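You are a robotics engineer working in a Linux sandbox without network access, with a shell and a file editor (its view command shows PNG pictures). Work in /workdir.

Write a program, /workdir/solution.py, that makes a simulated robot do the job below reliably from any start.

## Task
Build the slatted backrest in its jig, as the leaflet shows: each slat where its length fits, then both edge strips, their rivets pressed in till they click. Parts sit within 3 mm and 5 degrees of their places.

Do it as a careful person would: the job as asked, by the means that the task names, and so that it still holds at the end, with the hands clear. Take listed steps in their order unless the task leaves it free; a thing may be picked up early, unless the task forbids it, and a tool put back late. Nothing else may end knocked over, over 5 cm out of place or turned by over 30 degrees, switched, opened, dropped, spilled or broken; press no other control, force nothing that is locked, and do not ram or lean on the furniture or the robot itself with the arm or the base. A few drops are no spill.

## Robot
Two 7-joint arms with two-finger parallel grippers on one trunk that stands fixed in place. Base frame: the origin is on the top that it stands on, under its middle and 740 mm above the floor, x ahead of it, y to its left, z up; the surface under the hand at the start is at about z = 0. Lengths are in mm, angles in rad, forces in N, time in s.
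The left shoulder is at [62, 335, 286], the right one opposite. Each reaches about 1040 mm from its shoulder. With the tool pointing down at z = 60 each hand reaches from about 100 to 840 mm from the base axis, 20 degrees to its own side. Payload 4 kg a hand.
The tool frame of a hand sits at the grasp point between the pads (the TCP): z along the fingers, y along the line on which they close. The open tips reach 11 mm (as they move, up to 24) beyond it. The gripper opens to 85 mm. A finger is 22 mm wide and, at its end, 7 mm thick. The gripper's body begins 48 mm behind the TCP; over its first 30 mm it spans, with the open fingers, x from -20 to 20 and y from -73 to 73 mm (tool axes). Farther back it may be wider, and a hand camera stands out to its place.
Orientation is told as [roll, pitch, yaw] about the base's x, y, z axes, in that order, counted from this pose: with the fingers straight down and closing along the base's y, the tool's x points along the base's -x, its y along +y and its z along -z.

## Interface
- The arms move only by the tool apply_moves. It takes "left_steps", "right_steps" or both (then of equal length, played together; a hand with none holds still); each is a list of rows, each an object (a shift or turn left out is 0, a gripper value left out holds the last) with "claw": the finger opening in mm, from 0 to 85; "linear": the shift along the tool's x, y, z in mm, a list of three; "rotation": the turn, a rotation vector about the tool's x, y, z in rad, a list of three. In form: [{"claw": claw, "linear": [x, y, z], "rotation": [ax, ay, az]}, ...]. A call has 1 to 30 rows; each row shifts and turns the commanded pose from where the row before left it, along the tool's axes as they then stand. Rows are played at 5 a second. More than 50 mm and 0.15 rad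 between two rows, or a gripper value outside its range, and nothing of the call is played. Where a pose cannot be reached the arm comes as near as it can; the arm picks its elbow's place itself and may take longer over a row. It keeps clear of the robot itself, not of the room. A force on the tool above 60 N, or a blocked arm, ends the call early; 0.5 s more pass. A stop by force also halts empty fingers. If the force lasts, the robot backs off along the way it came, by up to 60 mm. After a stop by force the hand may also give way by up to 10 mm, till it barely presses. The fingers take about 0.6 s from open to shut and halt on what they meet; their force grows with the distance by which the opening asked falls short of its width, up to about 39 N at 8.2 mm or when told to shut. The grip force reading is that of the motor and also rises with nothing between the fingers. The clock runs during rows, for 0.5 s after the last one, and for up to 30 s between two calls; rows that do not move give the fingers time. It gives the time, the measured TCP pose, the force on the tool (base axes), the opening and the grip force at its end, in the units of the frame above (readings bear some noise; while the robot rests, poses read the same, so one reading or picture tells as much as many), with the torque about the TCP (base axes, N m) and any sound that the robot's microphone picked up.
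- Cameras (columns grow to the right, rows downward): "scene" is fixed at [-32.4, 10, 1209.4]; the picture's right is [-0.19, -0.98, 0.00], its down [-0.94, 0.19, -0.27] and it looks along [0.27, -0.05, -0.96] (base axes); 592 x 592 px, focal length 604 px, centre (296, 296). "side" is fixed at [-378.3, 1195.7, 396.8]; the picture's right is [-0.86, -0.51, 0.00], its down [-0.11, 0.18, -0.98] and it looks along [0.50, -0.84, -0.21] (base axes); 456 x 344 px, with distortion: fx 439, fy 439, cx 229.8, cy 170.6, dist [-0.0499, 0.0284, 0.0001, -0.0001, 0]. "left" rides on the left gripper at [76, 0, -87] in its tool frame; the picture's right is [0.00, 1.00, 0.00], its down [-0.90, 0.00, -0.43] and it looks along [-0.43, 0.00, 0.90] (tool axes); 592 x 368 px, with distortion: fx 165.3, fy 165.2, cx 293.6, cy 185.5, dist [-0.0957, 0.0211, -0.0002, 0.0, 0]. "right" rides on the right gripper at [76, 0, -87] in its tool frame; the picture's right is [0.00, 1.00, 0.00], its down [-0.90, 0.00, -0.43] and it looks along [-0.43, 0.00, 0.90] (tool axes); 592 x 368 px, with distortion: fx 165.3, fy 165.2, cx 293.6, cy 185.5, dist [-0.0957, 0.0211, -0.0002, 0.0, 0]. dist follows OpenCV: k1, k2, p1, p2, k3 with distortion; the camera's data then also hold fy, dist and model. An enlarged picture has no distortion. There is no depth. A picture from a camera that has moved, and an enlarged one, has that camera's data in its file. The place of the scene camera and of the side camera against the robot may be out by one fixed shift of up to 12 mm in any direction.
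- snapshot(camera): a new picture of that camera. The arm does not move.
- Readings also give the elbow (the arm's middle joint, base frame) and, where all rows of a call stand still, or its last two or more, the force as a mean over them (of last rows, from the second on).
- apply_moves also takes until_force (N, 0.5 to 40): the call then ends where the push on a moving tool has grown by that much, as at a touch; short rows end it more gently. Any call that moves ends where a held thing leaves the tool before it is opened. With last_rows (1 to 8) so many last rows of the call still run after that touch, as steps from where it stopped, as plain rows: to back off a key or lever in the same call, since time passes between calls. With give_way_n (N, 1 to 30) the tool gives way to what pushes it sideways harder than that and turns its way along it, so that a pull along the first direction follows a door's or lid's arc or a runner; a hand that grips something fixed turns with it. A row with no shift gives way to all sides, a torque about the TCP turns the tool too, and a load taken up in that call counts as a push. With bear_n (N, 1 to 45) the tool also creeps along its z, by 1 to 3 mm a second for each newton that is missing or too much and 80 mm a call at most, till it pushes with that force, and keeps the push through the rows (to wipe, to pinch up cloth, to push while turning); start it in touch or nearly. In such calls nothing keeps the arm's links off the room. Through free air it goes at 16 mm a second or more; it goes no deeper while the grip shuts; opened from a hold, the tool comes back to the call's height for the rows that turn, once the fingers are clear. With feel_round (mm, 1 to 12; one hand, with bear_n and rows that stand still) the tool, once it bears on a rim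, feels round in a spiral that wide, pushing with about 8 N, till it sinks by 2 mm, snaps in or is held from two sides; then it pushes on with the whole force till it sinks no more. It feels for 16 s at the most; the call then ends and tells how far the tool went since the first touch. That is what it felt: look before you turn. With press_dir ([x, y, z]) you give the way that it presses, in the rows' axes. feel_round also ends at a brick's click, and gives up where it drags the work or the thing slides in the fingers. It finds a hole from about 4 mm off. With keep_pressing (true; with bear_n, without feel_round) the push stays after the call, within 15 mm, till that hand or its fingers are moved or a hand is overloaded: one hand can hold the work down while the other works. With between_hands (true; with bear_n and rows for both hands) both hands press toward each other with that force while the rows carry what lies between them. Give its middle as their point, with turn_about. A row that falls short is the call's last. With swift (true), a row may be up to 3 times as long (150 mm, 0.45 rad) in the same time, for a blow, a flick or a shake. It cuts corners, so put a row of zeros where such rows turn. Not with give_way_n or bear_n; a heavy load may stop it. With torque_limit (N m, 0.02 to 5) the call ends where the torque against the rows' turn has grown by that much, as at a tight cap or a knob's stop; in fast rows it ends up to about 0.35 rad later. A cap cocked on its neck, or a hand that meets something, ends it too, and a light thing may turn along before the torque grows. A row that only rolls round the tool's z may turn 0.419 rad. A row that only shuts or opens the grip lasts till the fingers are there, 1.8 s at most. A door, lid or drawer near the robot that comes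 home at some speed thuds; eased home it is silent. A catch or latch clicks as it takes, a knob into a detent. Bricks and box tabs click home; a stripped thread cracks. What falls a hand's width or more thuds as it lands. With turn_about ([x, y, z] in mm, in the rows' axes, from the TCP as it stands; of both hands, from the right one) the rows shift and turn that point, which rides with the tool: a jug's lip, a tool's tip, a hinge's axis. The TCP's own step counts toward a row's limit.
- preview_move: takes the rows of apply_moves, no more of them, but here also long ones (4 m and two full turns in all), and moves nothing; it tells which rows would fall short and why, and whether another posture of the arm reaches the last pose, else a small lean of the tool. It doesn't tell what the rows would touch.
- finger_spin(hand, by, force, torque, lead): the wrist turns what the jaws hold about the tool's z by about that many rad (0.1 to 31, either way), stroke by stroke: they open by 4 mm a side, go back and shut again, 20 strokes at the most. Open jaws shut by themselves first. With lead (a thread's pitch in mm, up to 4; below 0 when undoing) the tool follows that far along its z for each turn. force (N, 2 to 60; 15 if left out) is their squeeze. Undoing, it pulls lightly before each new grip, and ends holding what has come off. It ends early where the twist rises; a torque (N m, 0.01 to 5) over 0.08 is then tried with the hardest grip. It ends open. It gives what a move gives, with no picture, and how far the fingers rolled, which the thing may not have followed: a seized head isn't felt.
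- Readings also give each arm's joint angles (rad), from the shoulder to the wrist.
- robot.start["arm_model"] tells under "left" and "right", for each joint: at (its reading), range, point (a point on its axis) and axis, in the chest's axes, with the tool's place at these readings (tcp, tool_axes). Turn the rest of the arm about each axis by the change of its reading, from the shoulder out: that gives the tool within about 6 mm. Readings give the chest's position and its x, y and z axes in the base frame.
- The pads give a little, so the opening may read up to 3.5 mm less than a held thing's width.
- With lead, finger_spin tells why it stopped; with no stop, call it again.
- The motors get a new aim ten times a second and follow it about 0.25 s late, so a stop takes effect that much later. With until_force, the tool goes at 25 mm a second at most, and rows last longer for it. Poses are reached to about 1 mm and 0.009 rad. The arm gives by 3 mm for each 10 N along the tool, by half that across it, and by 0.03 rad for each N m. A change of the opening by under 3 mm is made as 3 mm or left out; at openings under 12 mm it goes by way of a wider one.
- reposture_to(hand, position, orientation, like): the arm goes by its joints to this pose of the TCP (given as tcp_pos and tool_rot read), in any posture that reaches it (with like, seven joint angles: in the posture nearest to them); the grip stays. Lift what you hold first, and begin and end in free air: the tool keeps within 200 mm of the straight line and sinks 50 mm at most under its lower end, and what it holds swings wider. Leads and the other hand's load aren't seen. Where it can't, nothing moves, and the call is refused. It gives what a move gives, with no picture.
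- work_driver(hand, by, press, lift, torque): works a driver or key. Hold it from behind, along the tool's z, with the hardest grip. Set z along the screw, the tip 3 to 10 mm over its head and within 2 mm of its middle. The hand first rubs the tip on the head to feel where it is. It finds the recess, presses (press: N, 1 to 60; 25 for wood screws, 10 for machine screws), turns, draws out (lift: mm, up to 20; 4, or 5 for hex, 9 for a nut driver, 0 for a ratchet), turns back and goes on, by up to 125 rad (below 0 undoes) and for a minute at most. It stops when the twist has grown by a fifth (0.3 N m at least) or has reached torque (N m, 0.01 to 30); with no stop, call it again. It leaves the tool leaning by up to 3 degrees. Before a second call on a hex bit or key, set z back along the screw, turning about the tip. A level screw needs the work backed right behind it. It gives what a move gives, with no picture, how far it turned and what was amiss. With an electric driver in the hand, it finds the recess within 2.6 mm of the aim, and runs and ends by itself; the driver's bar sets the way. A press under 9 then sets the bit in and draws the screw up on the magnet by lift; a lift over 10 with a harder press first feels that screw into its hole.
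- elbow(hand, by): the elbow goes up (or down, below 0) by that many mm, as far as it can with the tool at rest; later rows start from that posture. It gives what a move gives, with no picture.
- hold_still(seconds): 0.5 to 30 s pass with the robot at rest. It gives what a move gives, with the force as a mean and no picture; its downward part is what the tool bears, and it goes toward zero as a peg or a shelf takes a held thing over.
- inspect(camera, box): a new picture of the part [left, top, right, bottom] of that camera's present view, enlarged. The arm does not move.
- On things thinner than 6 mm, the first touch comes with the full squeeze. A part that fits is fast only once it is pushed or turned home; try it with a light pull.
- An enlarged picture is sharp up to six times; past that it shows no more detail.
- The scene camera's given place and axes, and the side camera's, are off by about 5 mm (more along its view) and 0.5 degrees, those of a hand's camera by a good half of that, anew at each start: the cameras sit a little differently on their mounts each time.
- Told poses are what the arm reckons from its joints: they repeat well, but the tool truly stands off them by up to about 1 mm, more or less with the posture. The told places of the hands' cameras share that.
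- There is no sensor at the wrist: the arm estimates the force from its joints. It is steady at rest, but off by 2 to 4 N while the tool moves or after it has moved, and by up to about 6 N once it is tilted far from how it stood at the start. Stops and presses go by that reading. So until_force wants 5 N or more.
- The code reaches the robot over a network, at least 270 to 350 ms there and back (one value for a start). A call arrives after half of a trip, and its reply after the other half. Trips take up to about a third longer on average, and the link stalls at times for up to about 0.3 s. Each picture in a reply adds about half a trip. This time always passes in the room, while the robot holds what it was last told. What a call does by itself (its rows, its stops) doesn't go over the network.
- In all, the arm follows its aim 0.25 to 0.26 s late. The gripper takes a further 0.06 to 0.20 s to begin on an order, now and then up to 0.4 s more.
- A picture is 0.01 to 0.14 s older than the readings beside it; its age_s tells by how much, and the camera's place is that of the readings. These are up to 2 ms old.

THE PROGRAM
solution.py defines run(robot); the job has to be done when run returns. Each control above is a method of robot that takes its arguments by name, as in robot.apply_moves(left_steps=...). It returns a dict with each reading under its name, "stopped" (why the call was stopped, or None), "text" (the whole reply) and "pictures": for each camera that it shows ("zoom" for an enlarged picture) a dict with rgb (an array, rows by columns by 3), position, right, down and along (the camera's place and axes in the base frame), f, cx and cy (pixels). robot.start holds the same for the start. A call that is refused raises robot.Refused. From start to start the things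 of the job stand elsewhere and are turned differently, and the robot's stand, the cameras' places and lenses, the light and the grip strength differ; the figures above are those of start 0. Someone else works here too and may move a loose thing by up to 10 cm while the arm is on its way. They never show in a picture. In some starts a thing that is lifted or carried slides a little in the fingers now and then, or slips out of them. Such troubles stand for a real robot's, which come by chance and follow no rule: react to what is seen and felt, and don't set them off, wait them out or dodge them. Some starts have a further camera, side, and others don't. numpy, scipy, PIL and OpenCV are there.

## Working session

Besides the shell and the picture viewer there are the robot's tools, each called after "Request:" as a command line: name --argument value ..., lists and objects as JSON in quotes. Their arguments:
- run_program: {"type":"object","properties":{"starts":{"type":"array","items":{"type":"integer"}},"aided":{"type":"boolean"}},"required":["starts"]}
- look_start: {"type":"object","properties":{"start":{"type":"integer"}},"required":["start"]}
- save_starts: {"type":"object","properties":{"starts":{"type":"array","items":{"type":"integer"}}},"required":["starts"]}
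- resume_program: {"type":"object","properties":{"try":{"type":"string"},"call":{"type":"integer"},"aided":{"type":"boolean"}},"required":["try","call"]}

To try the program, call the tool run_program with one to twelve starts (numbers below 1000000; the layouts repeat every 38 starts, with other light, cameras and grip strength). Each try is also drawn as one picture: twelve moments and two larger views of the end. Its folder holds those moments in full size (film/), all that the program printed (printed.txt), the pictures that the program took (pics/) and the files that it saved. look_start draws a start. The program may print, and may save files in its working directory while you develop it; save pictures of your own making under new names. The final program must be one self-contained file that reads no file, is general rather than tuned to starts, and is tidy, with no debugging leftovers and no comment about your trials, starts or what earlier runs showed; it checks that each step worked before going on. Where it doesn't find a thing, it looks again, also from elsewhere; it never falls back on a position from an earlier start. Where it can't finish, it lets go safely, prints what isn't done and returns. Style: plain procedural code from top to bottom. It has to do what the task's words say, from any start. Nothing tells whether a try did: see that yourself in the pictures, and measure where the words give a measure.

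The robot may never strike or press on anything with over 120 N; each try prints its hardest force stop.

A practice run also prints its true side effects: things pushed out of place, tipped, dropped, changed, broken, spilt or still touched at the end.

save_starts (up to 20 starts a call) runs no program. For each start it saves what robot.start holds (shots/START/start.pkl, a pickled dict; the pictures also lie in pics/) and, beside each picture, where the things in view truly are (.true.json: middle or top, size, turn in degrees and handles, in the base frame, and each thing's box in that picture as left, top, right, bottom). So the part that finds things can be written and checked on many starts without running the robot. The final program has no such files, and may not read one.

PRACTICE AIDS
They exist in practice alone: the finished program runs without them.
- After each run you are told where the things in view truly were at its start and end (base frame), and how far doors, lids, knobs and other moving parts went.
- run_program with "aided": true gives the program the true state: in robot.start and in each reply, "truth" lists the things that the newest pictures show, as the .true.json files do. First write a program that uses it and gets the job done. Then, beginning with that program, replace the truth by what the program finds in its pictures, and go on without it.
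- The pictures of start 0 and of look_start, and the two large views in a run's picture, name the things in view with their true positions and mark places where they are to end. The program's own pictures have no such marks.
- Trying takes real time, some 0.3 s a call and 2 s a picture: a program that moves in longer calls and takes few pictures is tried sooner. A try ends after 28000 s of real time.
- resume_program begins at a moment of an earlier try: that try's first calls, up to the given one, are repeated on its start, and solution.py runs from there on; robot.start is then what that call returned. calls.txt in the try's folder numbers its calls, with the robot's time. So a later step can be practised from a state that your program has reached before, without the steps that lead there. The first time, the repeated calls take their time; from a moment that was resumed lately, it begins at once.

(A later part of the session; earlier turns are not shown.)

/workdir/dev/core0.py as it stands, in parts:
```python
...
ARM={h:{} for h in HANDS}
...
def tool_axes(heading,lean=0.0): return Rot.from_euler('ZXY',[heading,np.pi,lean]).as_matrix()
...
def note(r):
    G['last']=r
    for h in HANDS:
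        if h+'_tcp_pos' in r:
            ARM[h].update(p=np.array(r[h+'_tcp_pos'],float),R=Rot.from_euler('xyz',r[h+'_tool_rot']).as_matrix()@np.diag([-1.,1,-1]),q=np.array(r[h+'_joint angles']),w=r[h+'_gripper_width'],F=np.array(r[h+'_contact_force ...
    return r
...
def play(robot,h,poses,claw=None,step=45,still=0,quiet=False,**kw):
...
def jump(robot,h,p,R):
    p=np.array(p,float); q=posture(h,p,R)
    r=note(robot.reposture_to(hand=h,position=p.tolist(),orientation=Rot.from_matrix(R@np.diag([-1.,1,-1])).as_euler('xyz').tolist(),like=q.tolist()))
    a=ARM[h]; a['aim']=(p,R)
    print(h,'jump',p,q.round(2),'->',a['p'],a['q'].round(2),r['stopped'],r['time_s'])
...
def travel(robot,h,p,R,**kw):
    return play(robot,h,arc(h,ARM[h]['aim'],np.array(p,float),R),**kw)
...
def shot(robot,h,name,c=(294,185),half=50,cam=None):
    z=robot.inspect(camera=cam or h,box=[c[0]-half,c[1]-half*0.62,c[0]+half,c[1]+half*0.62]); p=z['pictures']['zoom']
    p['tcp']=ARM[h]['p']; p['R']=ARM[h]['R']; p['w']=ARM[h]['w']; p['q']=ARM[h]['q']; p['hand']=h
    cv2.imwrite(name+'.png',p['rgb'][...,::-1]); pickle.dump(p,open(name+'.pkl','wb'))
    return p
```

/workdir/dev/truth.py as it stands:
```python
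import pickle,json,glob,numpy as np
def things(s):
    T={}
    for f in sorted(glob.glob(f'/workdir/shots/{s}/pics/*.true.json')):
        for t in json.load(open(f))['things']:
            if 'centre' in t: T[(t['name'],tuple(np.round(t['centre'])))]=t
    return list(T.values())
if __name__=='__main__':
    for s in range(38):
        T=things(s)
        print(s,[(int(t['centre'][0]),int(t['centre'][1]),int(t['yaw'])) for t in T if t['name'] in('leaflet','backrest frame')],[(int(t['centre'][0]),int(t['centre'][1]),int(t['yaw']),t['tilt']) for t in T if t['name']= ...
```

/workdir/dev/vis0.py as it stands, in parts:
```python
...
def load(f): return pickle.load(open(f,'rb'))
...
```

View /workdir/view/a.png

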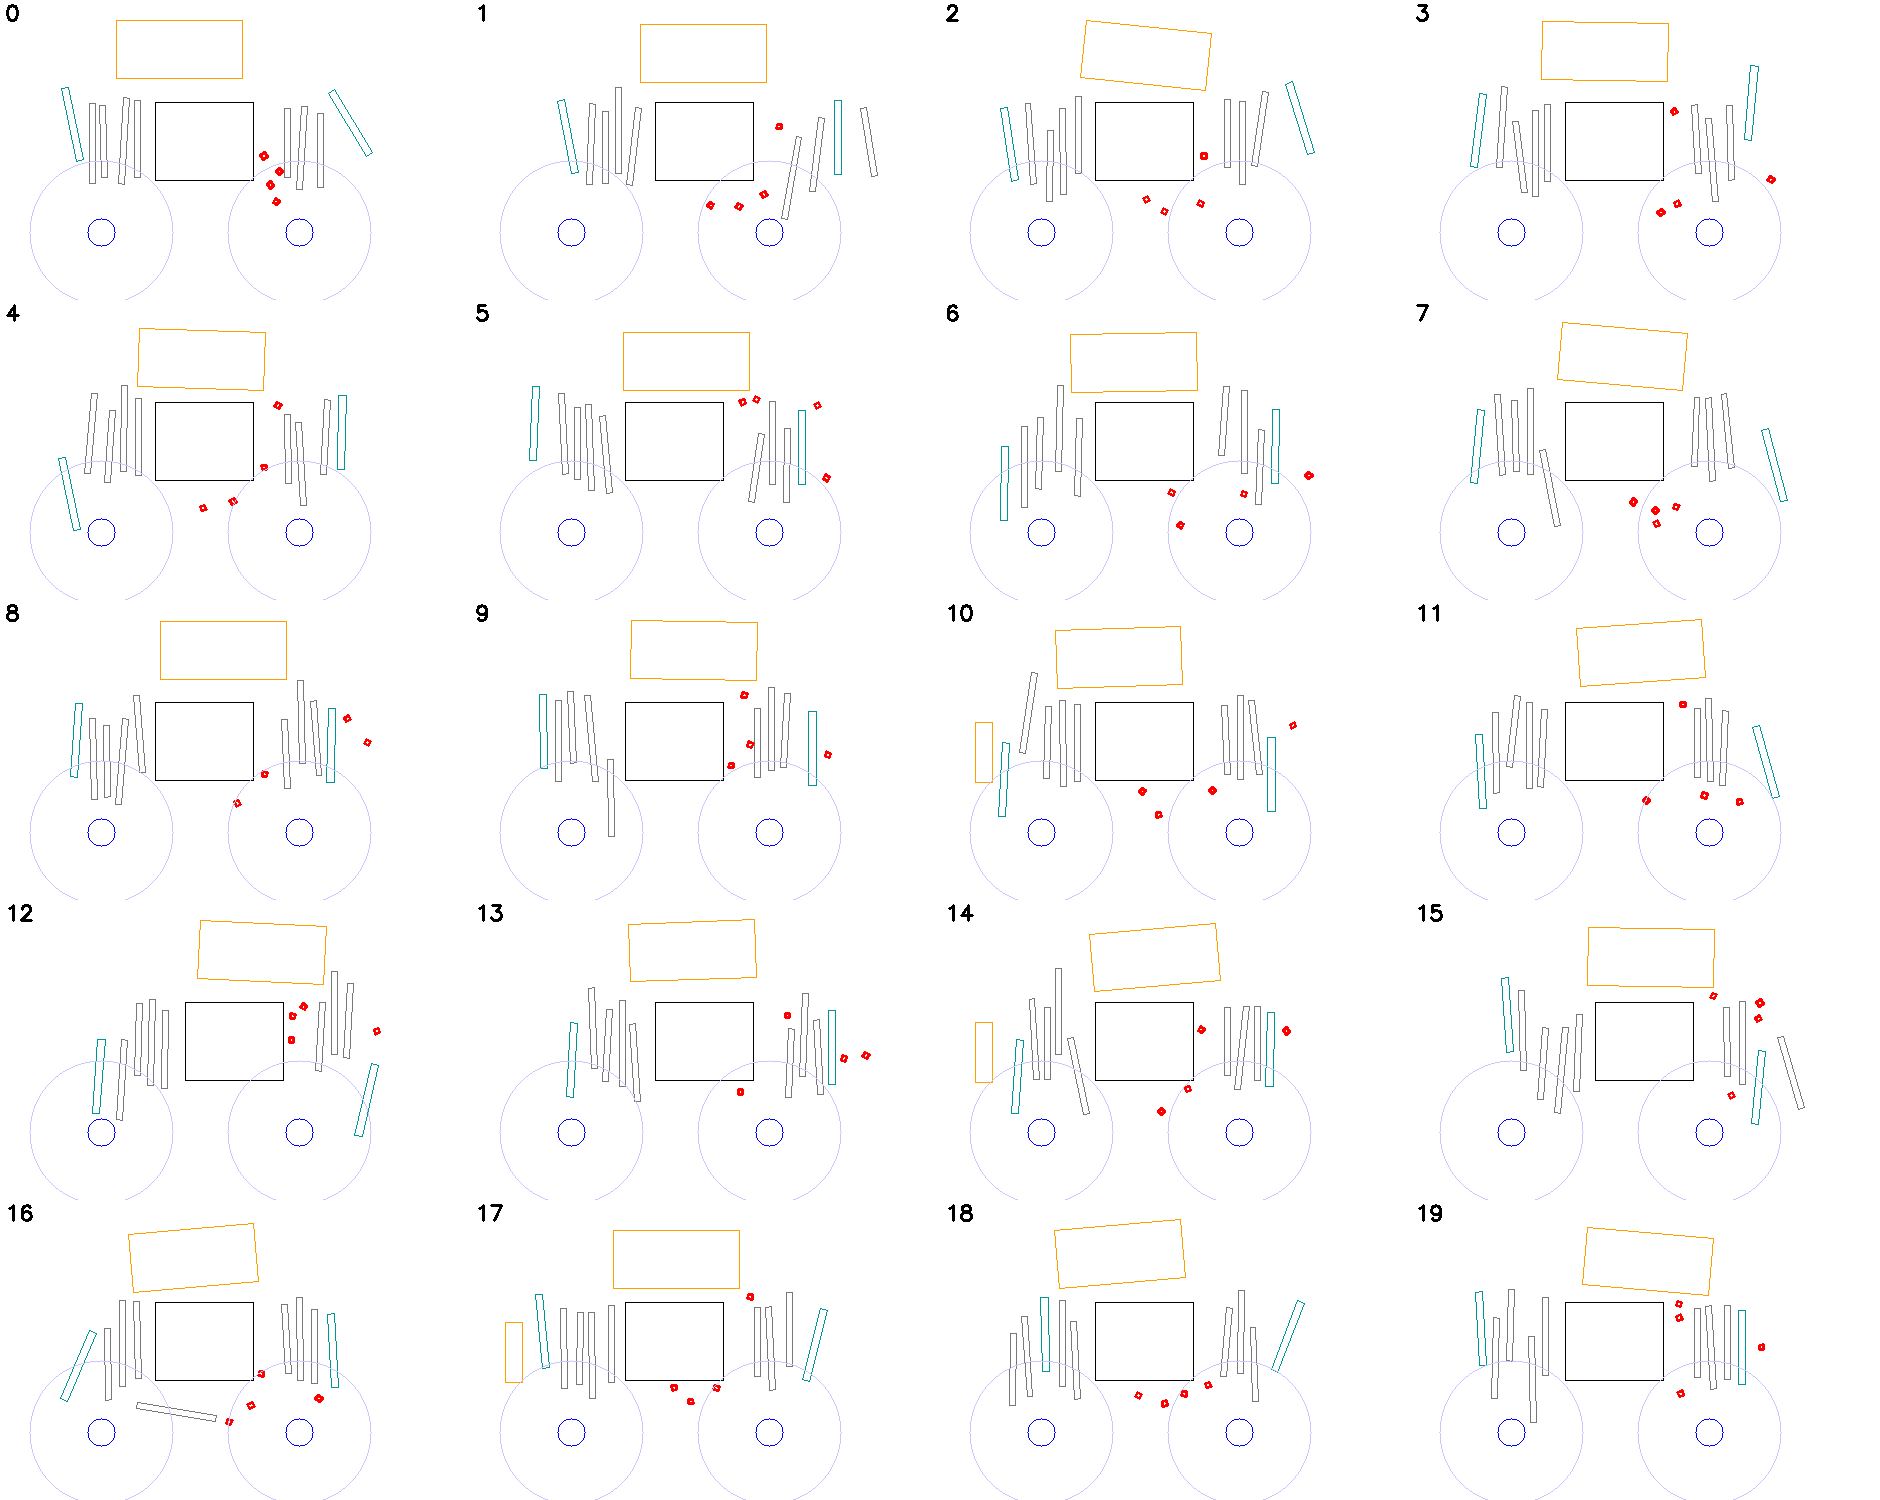

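View /workdir/view/b.png

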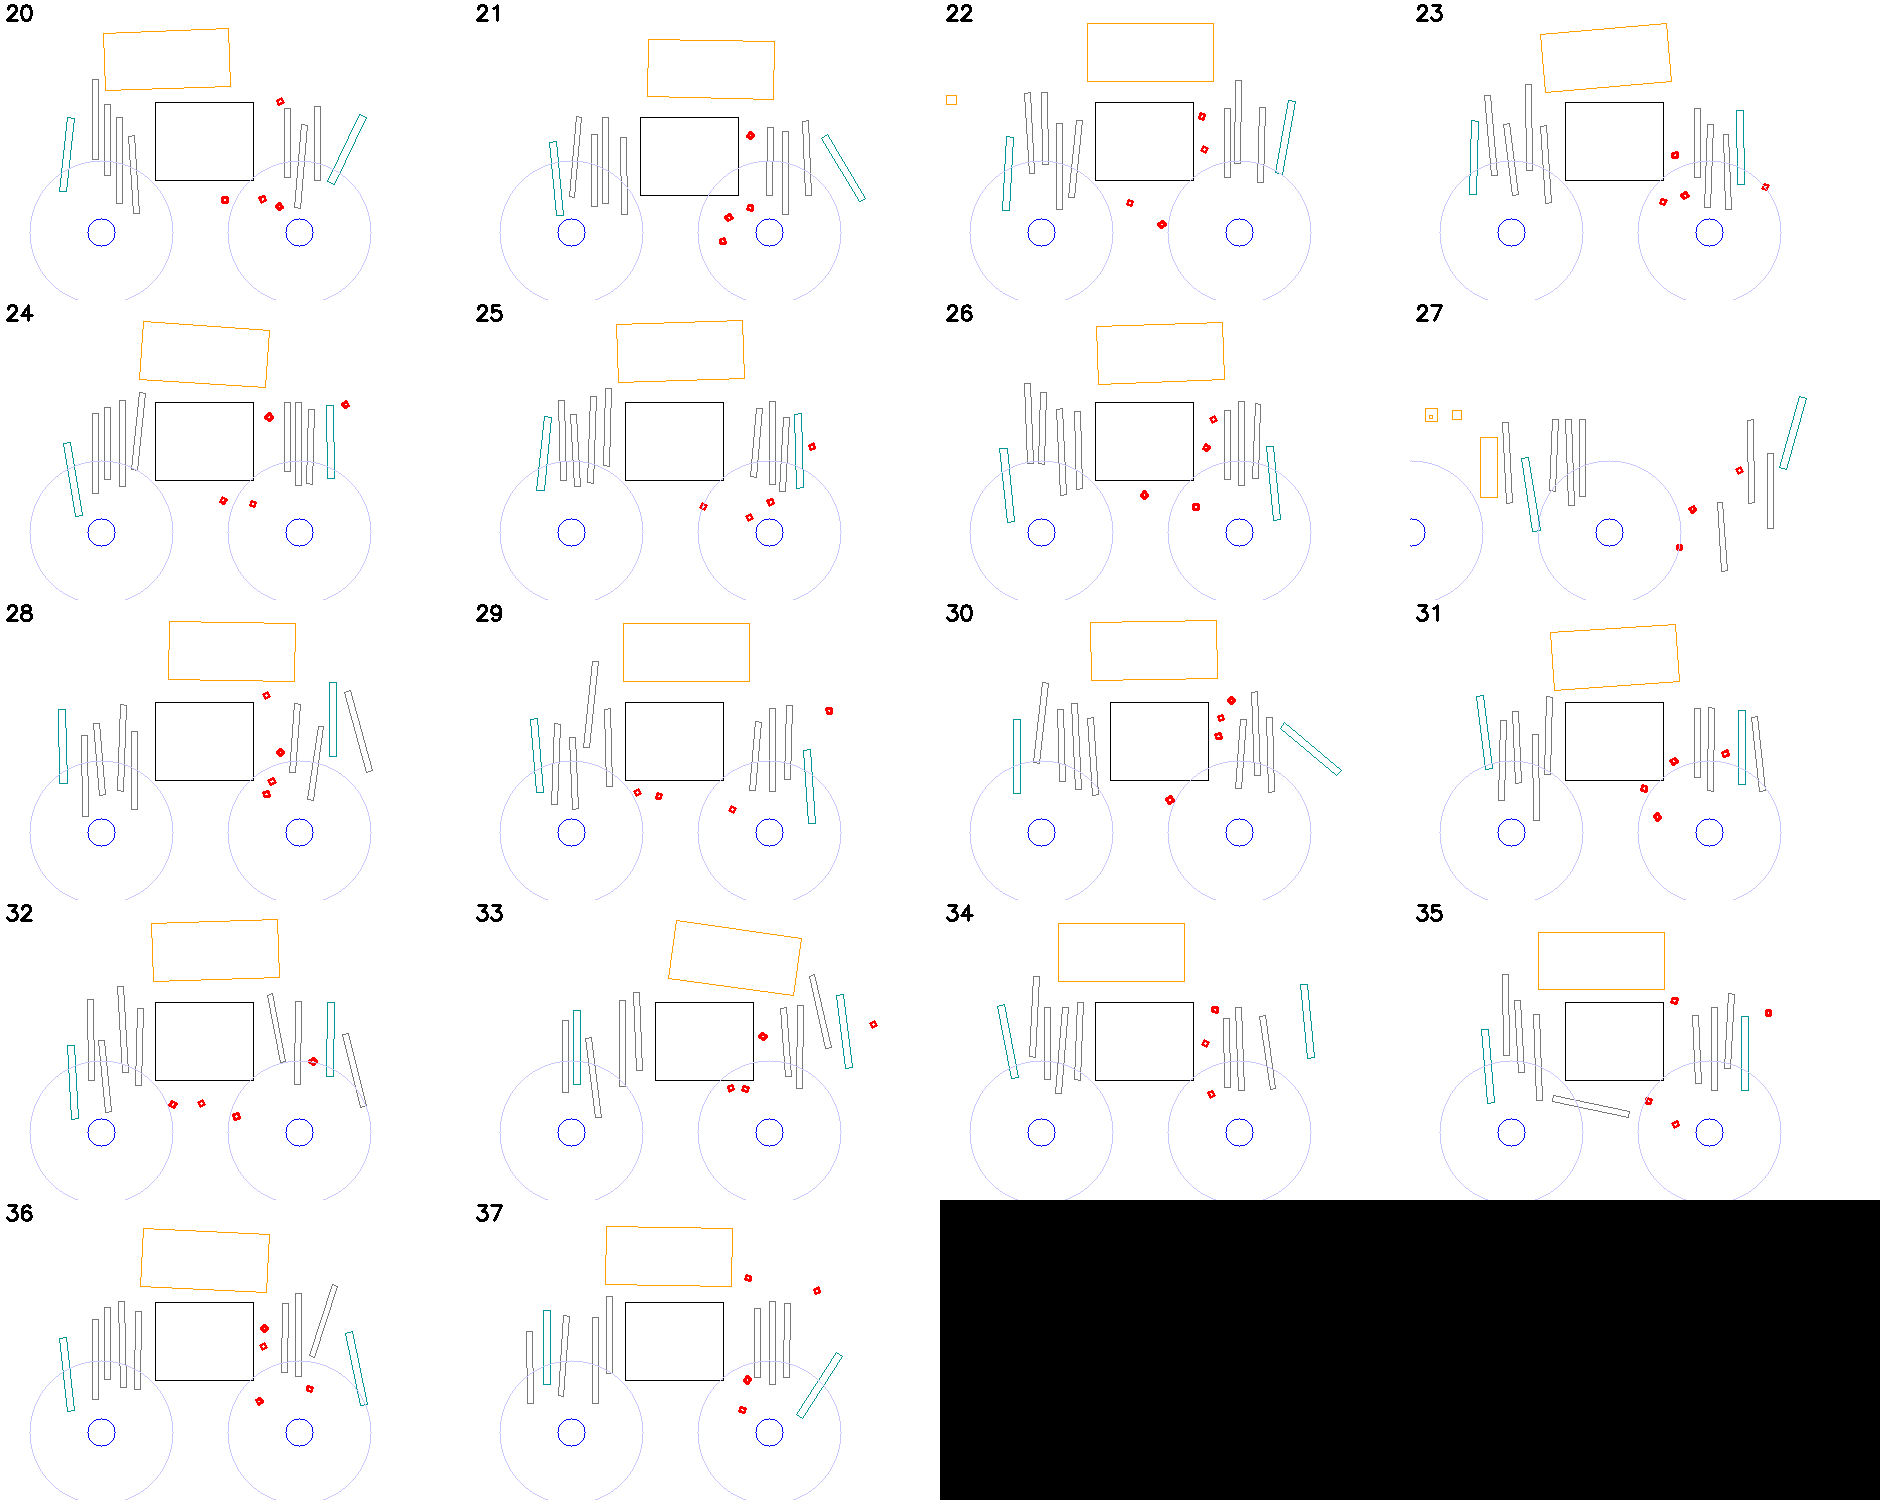

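```bash
cd /workdir; python3 - <<'E'
import pickle,numpy as np
np.set_printoptions(precision=2,suppress=True,linewidth=170)
d=pickle.load(open('shots/14/start.pkl','rb'))
print(d.keys()); 
for h in ('left','right'):
    print(h,[j['range'] for j in d['arm_model'][h]['joints']] if 'joints' in d['arm_model'][h] else d['arm_model'][h])
g=pickle.load(open('dev/geo1.pkl','rb')); print(g[1],g[2].std(0)*[1,1,1,1e3,1e3,1e3])
E
cp dev/core0.py solution.py; cat >> solution.py <<'E'
def say(r): print('   ',[l for l in r['text'].split('\n') if not l.startswith(('left_','right_','chest','time'))],r['right_grasp_force'],r['right_wrist_torque'])
def wide(robot,h,name):
    p=robot.snapshot(camera=h)['pictures'][h]; p['tcp']=ARM[h]['p']; p['R']=ARM[h]['R']; p['w']=ARM[h]['w']
    cv2.imwrite(name+'.png',p['rgb'][...,::-1]); pickle.dump(p,open(name+'.pkl','wb'))
def run(robot):
    np.set_printoptions(precision=2,suppress=True,linewidth=170)
    note(robot.start); h='right'
    jump(robot,'left',(330,430,330),tool_axes(0)); jump(robot,h,(372,-290,130),tool_axes(0))
    R=tool_axes(0)
    play(robot,h,[((372,-290,80),R)],claw=34,still=2)
    play(robot,h,[((372,-290,44.7),R)],step=15)
    wide(robot,h,'a0')
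    say(play(robot,h,[((372,-290,44.7),R)],claw=0,still=2))
    say(play(robot,h,[((372,-290,110),R)],step=20))
    wide(robot,h,'a1')
    R=tool_axes(np.pi/2); P=np.array([445,-5,44.7+16.85])
    travel(robot,h,P+[0,0,50],R); note(robot.elbow(hand=h,by=200))
    play(robot,h,[(P+[0,0,12],R)],step=15)
    wide(robot,h,'a2'); shot(robot,h,'a3',(294,60),90); shot(robot,h,'a4',(294,250),90)
    for du,dv in ((0,0),(0.7,0),(-0.7,0),(1.4,0),(-1.4,0),(0,0.8),(0,-0.8),(0,1.6),(0,-1.6)):
        Q=P+[du,dv,0]
        play(robot,h,[(Q+[0,0,22],R),(Q+[0,0,11],R)],step=12)
        r=play(robot,h,[(Q+[0,0,-3],R)],step=1.5,until_force=6); print('   => ',du,dv,ARM[h]['p']-P,r['right_wrist_torque'])
        play(robot,h,[(Q+[0,0,12],R)],step=6,quiet=True)
    wide(robot,h,'a5')
E
```

```text
dict_keys(['stopped', 'text', 'time_s', 'left_tcp_pos', 'left_tool_rot', 'left_contact_force', 'left_wrist_torque', 'left_gripper_width', 'left_grasp_force', 'left_joint angles', 'left_elbow', 'right_tcp_pos', 'right_tool_rot', 'right_contact_force', 'right_wrist_torque', 'right_gripper_width', 'right_grasp_force', 'right_joint angles', 'right_elbow', 'chest position', 'chest axes', 'pictures', 'arm_model'])
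left {'at': [-0.09669, 0.31241, -0.662, 1.65178, 0.20089, 1.24634, 2.53579], 'range': [[-3.05433, 3.05433], [-2.19911, 2.19911], [-3.05433, 3.05433], [0.03491, 2.53073], [-3.05433, 3.05433], [-2.04204, 2.04204], [-3.05433, 3.05433]], 'point': [[60.0, 330.0, -128.3], [59.5, 335.4, 0.0], [123.2, 347.9, 200.2], [184.3, 348.8, 401.6], [343.5, 230.9, 336.4], [425.9, 173.6, 302.7], [425.8, 173.4, 135.2]], 'axis': [[0.0, 0.0, -1.0], [-0.0966, 0.9953, 0.0], [0.3059, 0.0297, 0.9516], [0.5061, 0.8415, -0.1889], [0.779, -0.54, -0.3186], [0.5698, 0.8218, 0.0002], [0.0002, 0.0001, -1.0]], 'slides': [False, False, False, False, False, False, False], 'tcp': [425.9, 173.4, -6.8], 'tool_axes': [[-1.0, 0.0004, -0.0002], [0.0004, 1.0, 0.0001], [0.0002, 0.0001, -1.0]]}
right {'at': [-0.66986, 0.63652, -1.41249, 1.53798, 0.62971, 1.50255, 2.38656], 'range': [[-3.05433, 3.05433], [-2.19911, 2.19911], [-3.05433, 3.05433], [0.03491, 2.53073], [-3.05433, 3.05433], [-2.04204, 2.04204], [-3.05433, 3.05433]], 'point': [[60.0, -330.0, -128.3], [56.7, -334.2, 0.0], [150.7, -416.9, 169.2], [245.4, -490.6, 342.1], [393.7, -344.3, 331.9], [470.6, -271.8, 324.7], [470.7, -271.7, 157.3]], 'axis': [[0.0, 0.0, 1.0], [0.6209, 0.7839, 0.0], [-0.466, 0.3691, -0.8042], [-0.5246, 0.6166, 0.587], [-0.7274, -0.6829, 0.0673], [-0.6845, 0.729, -0.0007], [-0.0011, -0.0001, 1.0]], 'slides': [False, False, False, False, False, False, False], 'tcp': [470.8, -271.7, 15.2], 'tool_axes': [[-1.0, 0.0011, -0.0011], [0.0011, 1.0, 0.0001], [0.0011, 0.0001, -1.0]]}
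[361.11 -15.09  -0.    26.96 130.16 142.15   0.17  23.63 111.11 143.88 110.89 106.09   3.33 104.13 112.14  10.54 129.49  27.98  -0.21  16.27   3.  ] [0.11 0.07 0.05 0.15 0.23 0.13]
```

Request:
run_program --starts '[14]' --aided true

```text
start 14: the program ran to its end; ended at 81 s after 42 calls; force stops 0; side effects: none; picture: runs/009_start14/film.png
truly, at the start (base frame, mm): back slat middle [246.0, 205.0, 14.0], turned 12.0 degrees; back slat middle [461.0, 271.0, 14.0], turned 0.0 degrees; back slat middle [356.0, 310.0, 14.0], turned 0.0 degrees; back slat middle [369.0, 353.0, 14.0], turned 3.0 degrees; back slat middle [362.0, -290.0, 14.0], turned 0.0 degrees; back slat middle [340.0, -341.0, 14.0], turned -6.0 degrees; back slat middle [356.0, -390.0, 14.0], turned 0.0 degrees; edge strip middle [244.0, 408.0, 4.0], turned -94.0 degrees; edge strip middle [336.0, -434.0, 4.0], turned -91.0 degrees; push rivet middle [401.0, -204.0, 10.0], turned -126.0 degrees; push rivet middle [203.0, -159.0, 10.0], turned -165.0 degrees; push rivet middle [397.0, -489.0, 8.0], turned 43.0 degrees; push rivet middle [128.0, -72.0, 8.0], turned -142.0 degrees; backrest frame middle [361.0, -15.0, 19.0], turned -90.0 degrees; leaflet middle [642.0, -50.0, 133.0], turned -85.0 degrees; arm pad middle [326.0, 520.0, 14.0], turned -90.0 degrees
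truly, at the end (base frame, mm): back slat middle [246.0, 205.0, 14.0], turned 12.0 degrees; back slat middle [461.0, 271.0, 14.0], turned 0.0 degrees; back slat middle [356.0, 310.0, 14.0], turned 0.0 degrees; back slat middle [369.0, 353.0, 14.0], turned 3.0 degrees; back slat middle [360.0, -288.0, 10.0], turned 17.0 degrees; back slat middle [340.0, -341.0, 14.0], turned -6.0 degrees; back slat middle [356.0, -390.0, 14.0], turned 0.0 degrees; edge strip middle [244.0, 408.0, 4.0], turned -94.0 degrees; edge strip middle [336.0, -434.0, 4.0], turned -91.0 degrees; push rivet middle [401.0, -204.0, 10.0], turned -126.0 degrees; push rivet middle [203.0, -159.0, 10.0], turned -165.0 degrees; push rivet middle [397.0, -489.0, 8.0], turned 43.0 degrees; push rivet middle [128.0, -72.0, 8.0], turned -142.0 degrees; backrest frame middle [361.0, -15.0, 19.0], turned -90.0 degrees; leaflet middle [642.0, -50.0, 133.0], turned -85.0 degrees; arm pad middle [326.0, 520.0, 14.0], turned -90.0 degrees
 0.9] w 0.0 q [ 0.47  0.79 -0.38  1.61  0.38  0.82  0.56] None t 40.5
   =>  0.7 0 [ 1.    0.1  -2.55] [-0.04, 0.02, 0.11]
right go [444.3  -5.   72.6] err [0.8 0.3 0.9] [-3.  2. -2.] F [ 0.6 -0.3  2.2] w 0.0 q [ 0.46  0.77 -0.39  1.6   0.36  0.85  0.57] None t 43.2
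right go [444.3  -5.   58.6] err [ 0.4 -0.3  0.3] [-3.  2. -2.] F [-0.3  0.7  1.3] w 0.0 q [ 0.47  0.79 -0.38  1.61  0.38  0.82  0.56] None t 46.0
   =>  -0.7 0 [-0.3  -0.3  -2.65] [-0.19, -0.18, 0.19]
right go [446.4  -5.   72.6] err [0.9 0.3 0.3] [-3.  2. -2.] F [1.4 0.7 0.8] w 0.0 q [ 0.46  0.77 -0.39  1.6   0.36  0.85  0.57] None t 48.7
right go [446.4  -5.   58.6] err [0.8 0.  0.1] [-3.  2. -2.] F [0.9 0.5 1.9] w 0.0 q [ 0.46  0.79 -0.38  1.61  0.38  0.82  0.56] None t 51.5
   =>  1.4 0 [ 2.2   0.   -2.85] [-0.24, 0.08, 0.1]
right go [443.6  -5.   72.6] err [0.4 0.3 0.6] [-3.  2. -2.] F [ 0.7 -0.3 -0.6] w 0.0 q [ 0.46  0.77 -0.39  1.61  0.36  0.85  0.57] None t 54.1
right go [443.6  -5.   58.6] err [0.2 0.2 0.8] [-3.  2. -2.] F [-0.2  0.4  1.3] w 0.0 q [ 0.47  0.79 -0.38  1.61  0.38  0.82  0.56] None t 57.0
   =>  -1.4 0 [-1.2   0.2  -2.15] [-0.08, -0.06, 0.14]
right go [445.   -4.2  72.6] err [ 0.6 -0.5  0.5] [-3.  2. -2.] F [-0.5 -0.4 -0.1] w 0.0 q [ 0.46  0.77 -0.39  1.6   0.36  0.85  0.57] None t 59.6
right go [445.   -4.2  58.6] err [0.3 0.3 0.7] [-3.  2. -2.] F [ 0.4 -0.7  1. ] w 0.0 q [ 0.47  0.79 -0.38  1.61  0.38  0.82  0.56] None t 62.5
   =>  0 0.8 [ 0.3   1.1  -2.25] [0.13, 0.0, 0.15]
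right go [445.   -5.8  72.6] err [1.  0.1 0.7] [-3.  2. -2.] F [ 0.8 -0.4  1.4] w 0.0 q [ 0.46  0.77 -0.39  1.6   0.36  0.85  0.57] None t 65.1
right go [445.   -5.8  58.6] err [0.5 0.  0.7] [-3.  2. -2.] F [0.3 0.7 2. ] w 0.0 q [ 0.47  0.79 -0.38  1.61  0.38  0.82  0.56] None t 67.9
   =>  0 -0.8 [ 0.5  -0.8  -2.25] [-0.22, -0.08, 0.22]
right go [445.   -3.4  72.6] err [0.6 0.3 0.3] [-3.  2. -2.] F [0.2 1.  1. ] w 0.0 q [ 0.46  0.77 -0.39  1.6   0.36  0.85  0.57] None t 70.6
right go [445.   -3.4  58.6] err [0.9 0.4 0.5] [-3.  2. -2.] F [0.5 1.4 0.7] w 0.0 q [ 0.47  0.79 -0.38  1.61  0.38  0.82  0.56] None t 73.5
   =>  0 1.6 [ 0.9   2.   -2.45] [-0.35, -0.07, 0.15]
right go [445.   -6.6  72.6] err [0.4 0.  0.8] [-3.  2. -2.] F [0.3 0.3 0.8] w 0.0 q [ 0.46  0.77 -0.39  1.61  0.36  0.85  0.57] None t 76.1
right go [445.   -6.6  58.6] err [0.5 0.1 0.6] [-3.  2. -2.] F [0.8 0.4 1.2] w 0.0 q [ 0.46  0.79 -0.38  1.61  0.38  0.82  0.56] None t 78.9
   =>  0 -1.6 [ 0.5  -1.5  -2.35] [-0.09, 0.08, 0.22]
```

```bash
cd /workdir; head -16 runs/009_start14/printed.txt; python3 -c "
import cv2,numpy as np
a=[cv2.imread(f'runs/009_start14/a{i}.png') for i in (0,1)]
cv2.imwrite('view/a.png',np.hstack(a))"
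```

```text
left jump [330. 430. 330.] [-0.35 -0.05  0.    1.83 -0.    1.36  0.35] -> [329.9 430.1 329.6] [-0.41 -0.04 -0.04  1.83 -0.    1.36  0.37] None 7.1
right jump [ 372. -290.  130.] [ 0.13  0.3   0.    2.19  0.    0.66 -0.13] -> [ 372.  -289.9  129.6] [ 0.12  0.3  -0.    2.19  0.    0.65 -0.13] None 15.4
right go [ 372. -290.   80.] err [-0.1  0.2 -0.4] [-0. -4. -2.] F [0.3 0.5 0.9] w 33.6 q [ 0.12  0.42 -0.    2.25  0.    0.46 -0.13] None t 17.0
right go [ 372.  -290.    44.7] err [ 0.1  0.3 -0.7] [-0. -2. -2.] F [0.9 0.3 1.3] w 33.6 q [ 0.12  0.52 -0.    2.28  0.    0.34 -0.13] None t 18.4
right go [ 372.  -290.    44.7] err [ 0.2  0.3 -0.2] [-0. -4. -2.] F [1.1 1.  0.7] w 20.0 q [ 0.12  0.52 -0.    2.28  0.    0.34 -0.13] None t 20.6
    ["right joints allow a turn about the tool's z of: [4.189, -4.363]"] 41.4 [-0.2, 0.13, 0.02]
right go [ 372. -290.  110.] err [-0.2  0.2  0.3] [-0. -4. -2.] F [ 0.1 -0.5 -2.1] w 20.0 q [ 0.12  0.34 -0.    2.22  0.    0.58 -0.13] None t 22.2
    ["right joints allow a turn about the tool's z of: [4.363, -4.538]"] 0.6 [-0.04, 0.02, -0.08]
right go [445.   -5.  111.6] err [ -69.9 -280.7   -1.7] [    2.    -2. -1544.] F [ 1.2  0.  -0.8] w 0.0 q [ 0.13  0.35 -0.01  2.21  0.01  0.58 -0.12] stopped in row 1 (right hand): the held thing left the tool; the commanded pose is now the measured one t 23.5
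['time_s: 23.5', "right joints allow a turn about the tool's z of: [4.363, -4.538]", 'stopped in row 1 (right hand): the held thing left the tool; the commanded pose is now the measured one']
right go [445.   -5.   73.6] err [0.4 0.  0.7] [-5.  2.  2.] F [ 0.4 -1.3 -0.8] w 0.0 q [ 0.46  0.77 -0.4   1.6   0.37  0.85  0.57] None t 29.4
right go [445.   -5.   72.6] err [0.7 0.  0.8] [-3.  2. -2.] F [-0.1  0.2  0.9] w 0.0 q [ 0.46  0.77 -0.39  1.6   0.37  0.85  0.57] None t 32.1
right go [445.   -5.   58.6] err [ 0.5 -0.2  0.9] [-3.  2. -2.] F [0.7 0.  2.2] w 0.0 q [ 0.47  0.79 -0.38  1.61  0.38  0.82  0.56] None t 34.9
   =>  0 0 [ 0.5  -0.2  -2.05] [0.0, 0.05, 0.09]
right go [445.7  -5.   72.6] err [0.1 0.1 0.6] [-3.  2. -2.] F [-0.1  0.3  0.1] w 0.0 q [ 0.46  0.77 -0.39  1.6   0.37  0.85  0.57] None t 37.7
right go [445.7  -5.   58.6] err [0.3 0.1 0.4] [-3.  2. -2.] F [ 0.4 -0.3  0.9] w 0.0 q [ 0.47  0.79 -0.38  1.61  0.38  0.82  0.56] None t 40.5
```

View /workdir/view/a.png

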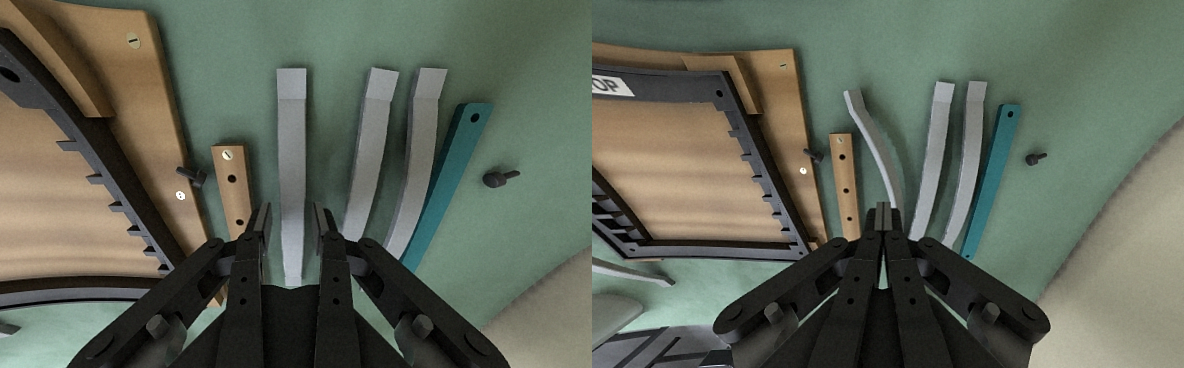

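```bash
cd /workdir; python3 -c "
import cv2,numpy as np
a=[cv2.imread(f'runs/007_start14/{i}.png') for i in ('g0','g1','g2','f20')]
a=[(255*(x/255.)**0.55).astype(np.uint8) for x in a]
cv2.imwrite('view/a.png',np.vstack([np.hstack(a[:2]),np.hstack(a[2:])]))"; grep -n "g0\|g1\|'g'\|f'g" -B3 -A3 runs/007_start14/solution.py | tail -30
```

```text
(no output)
```

View /workdir/view/a.png

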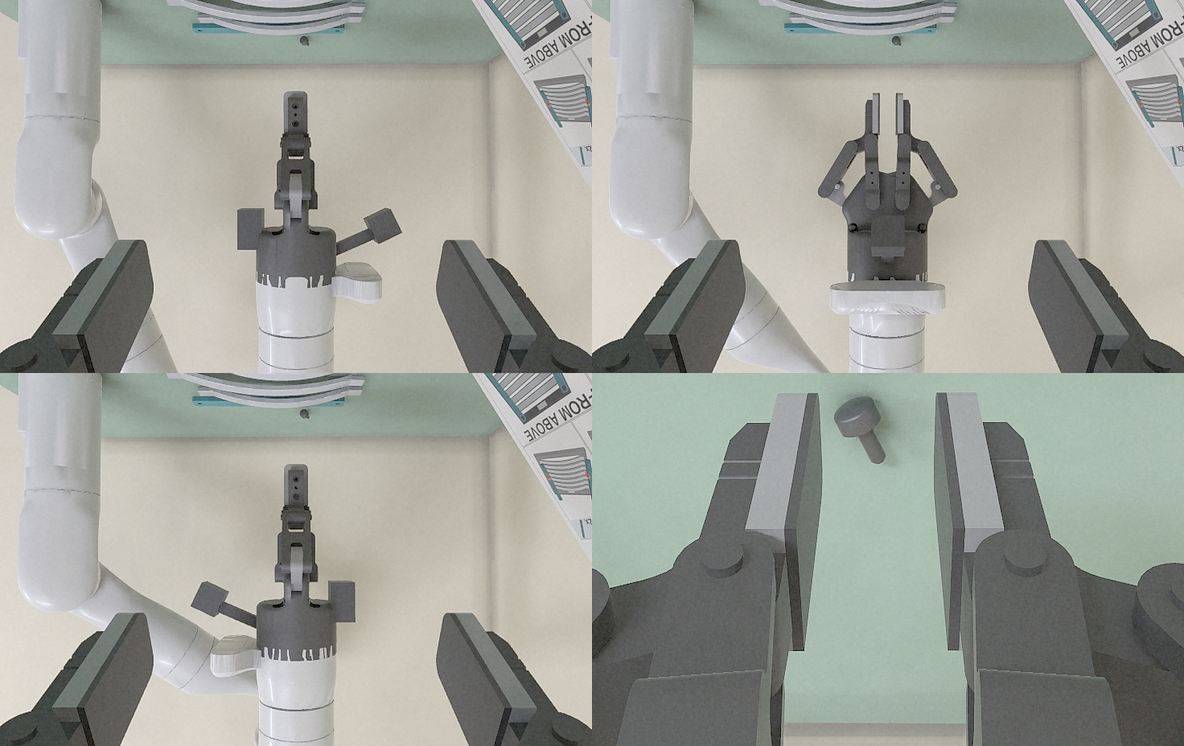

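```bash
cd /workdir; cp dev/core0.py solution.py; cat >> solution.py <<'E'
def say(r): print('   ',[l for l in r['text'].split('\n') if not l.startswith(('left_','right_','chest','time','right joints'))],r['right_grasp_force'],r['right_wrist_torque'])
def wide(robot,h,name):
    p=robot.snapshot(camera=h)['pictures'][h]; p['tcp']=ARM[h]['p']; p['R']=ARM[h]['R']; p['w']=ARM[h]['w']
    cv2.imwrite(name+'.png',p['rgb'][...,::-1]); pickle.dump(p,open(name+'.pkl','wb'))
def run(robot):
    np.set_printoptions(precision=2,suppress=True,linewidth=170)
    note(robot.start); h='right'
    T=robot.start['truth']; T=T['things'] if isinstance(T,dict) else T
    s=[t for t in T if t['name']=='back slat' and t['size'][0]<232][0]; a=np.radians(s['yaw']); c=np.array(s['centre'][:2])+10*np.array([np.cos(a),np.sin(a)])
    R=tool_axes(a)
    jump(robot,'left',(330,430,330),tool_axes(0)); jump(robot,h,(*c,130),R)
    play(robot,h,[((*c,80),R)],claw=34,still=2)
    play(robot,h,[((*c,44.7),R)],step=15)
    say(play(robot,h,[((*c,44.7),R)],claw=0,still=2))
    say(play(robot,h,[((*c,95),R)],step=20))
    wide(robot,h,'a1')
    R=tool_axes(np.pi/2); P=np.array([445,-5,44.7+16.85])
    say(travel(robot,h,P+[0,0,35],R)); note(robot.elbow(hand=h,by=200))
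    say(play(robot,h,[(P+[0,0,12],R)],step=15))
    if ARM[h]['w']<10: return
    wide(robot,h,'a2'); shot(robot,h,'a3',(294,60),90); shot(robot,h,'a4',(294,250),90)
    for du,dv in ((0,0),(-0.7,0),(-1.4,0),(-2.1,0),(0.7,0),(-0.7,0.8),(-0.7,-0.8),(-0.7,1.6),(-0.7,-1.6)):
        Q=P+[du,dv,0]
        play(robot,h,[(Q+[0,0,22],R),(Q+[0,0,11],R)],step=12,quiet=True)
        r=play(robot,h,[(Q+[0,0,-3],R)],step=1.5,until_force=6,quiet=True); print('   => ',du,dv,ARM[h]['p']-P,r['right_wrist_torque'],ARM[h]['F'],1000*Rot.from_matrix(ARM[h]['R']@R.T).as_rotvec())
        play(robot,h,[(Q+[0,0,12],R)],step=6,quiet=True)
    wide(robot,h,'a5')
E
python3 - <<'E'
import sys; sys.path.insert(0,'/workdir/dev')
from truth import *
for s in (0,2,3,4,7,10,11): print(s,[(t['centre'],t['yaw']) for t in things(s) if t['name']=='back slat' and t['size'][0]<232])
E
```

```text
0 [([356.0, -290.0, 14.0], 0.0)]
2 [([388.0, -292.0, 14.0], -180.0)]
3 [([369.0, -288.0, 14.0], 3.0)]
4 [([337.0, -293.0, 14.0], 1.0)]
7 [([393.0, -286.0, 14.0], -2.0)]
10 [([367.0, -287.0, 14.0], 3.0)]
11 [([356.0, -290.0, 14.0], 0.0)]
```

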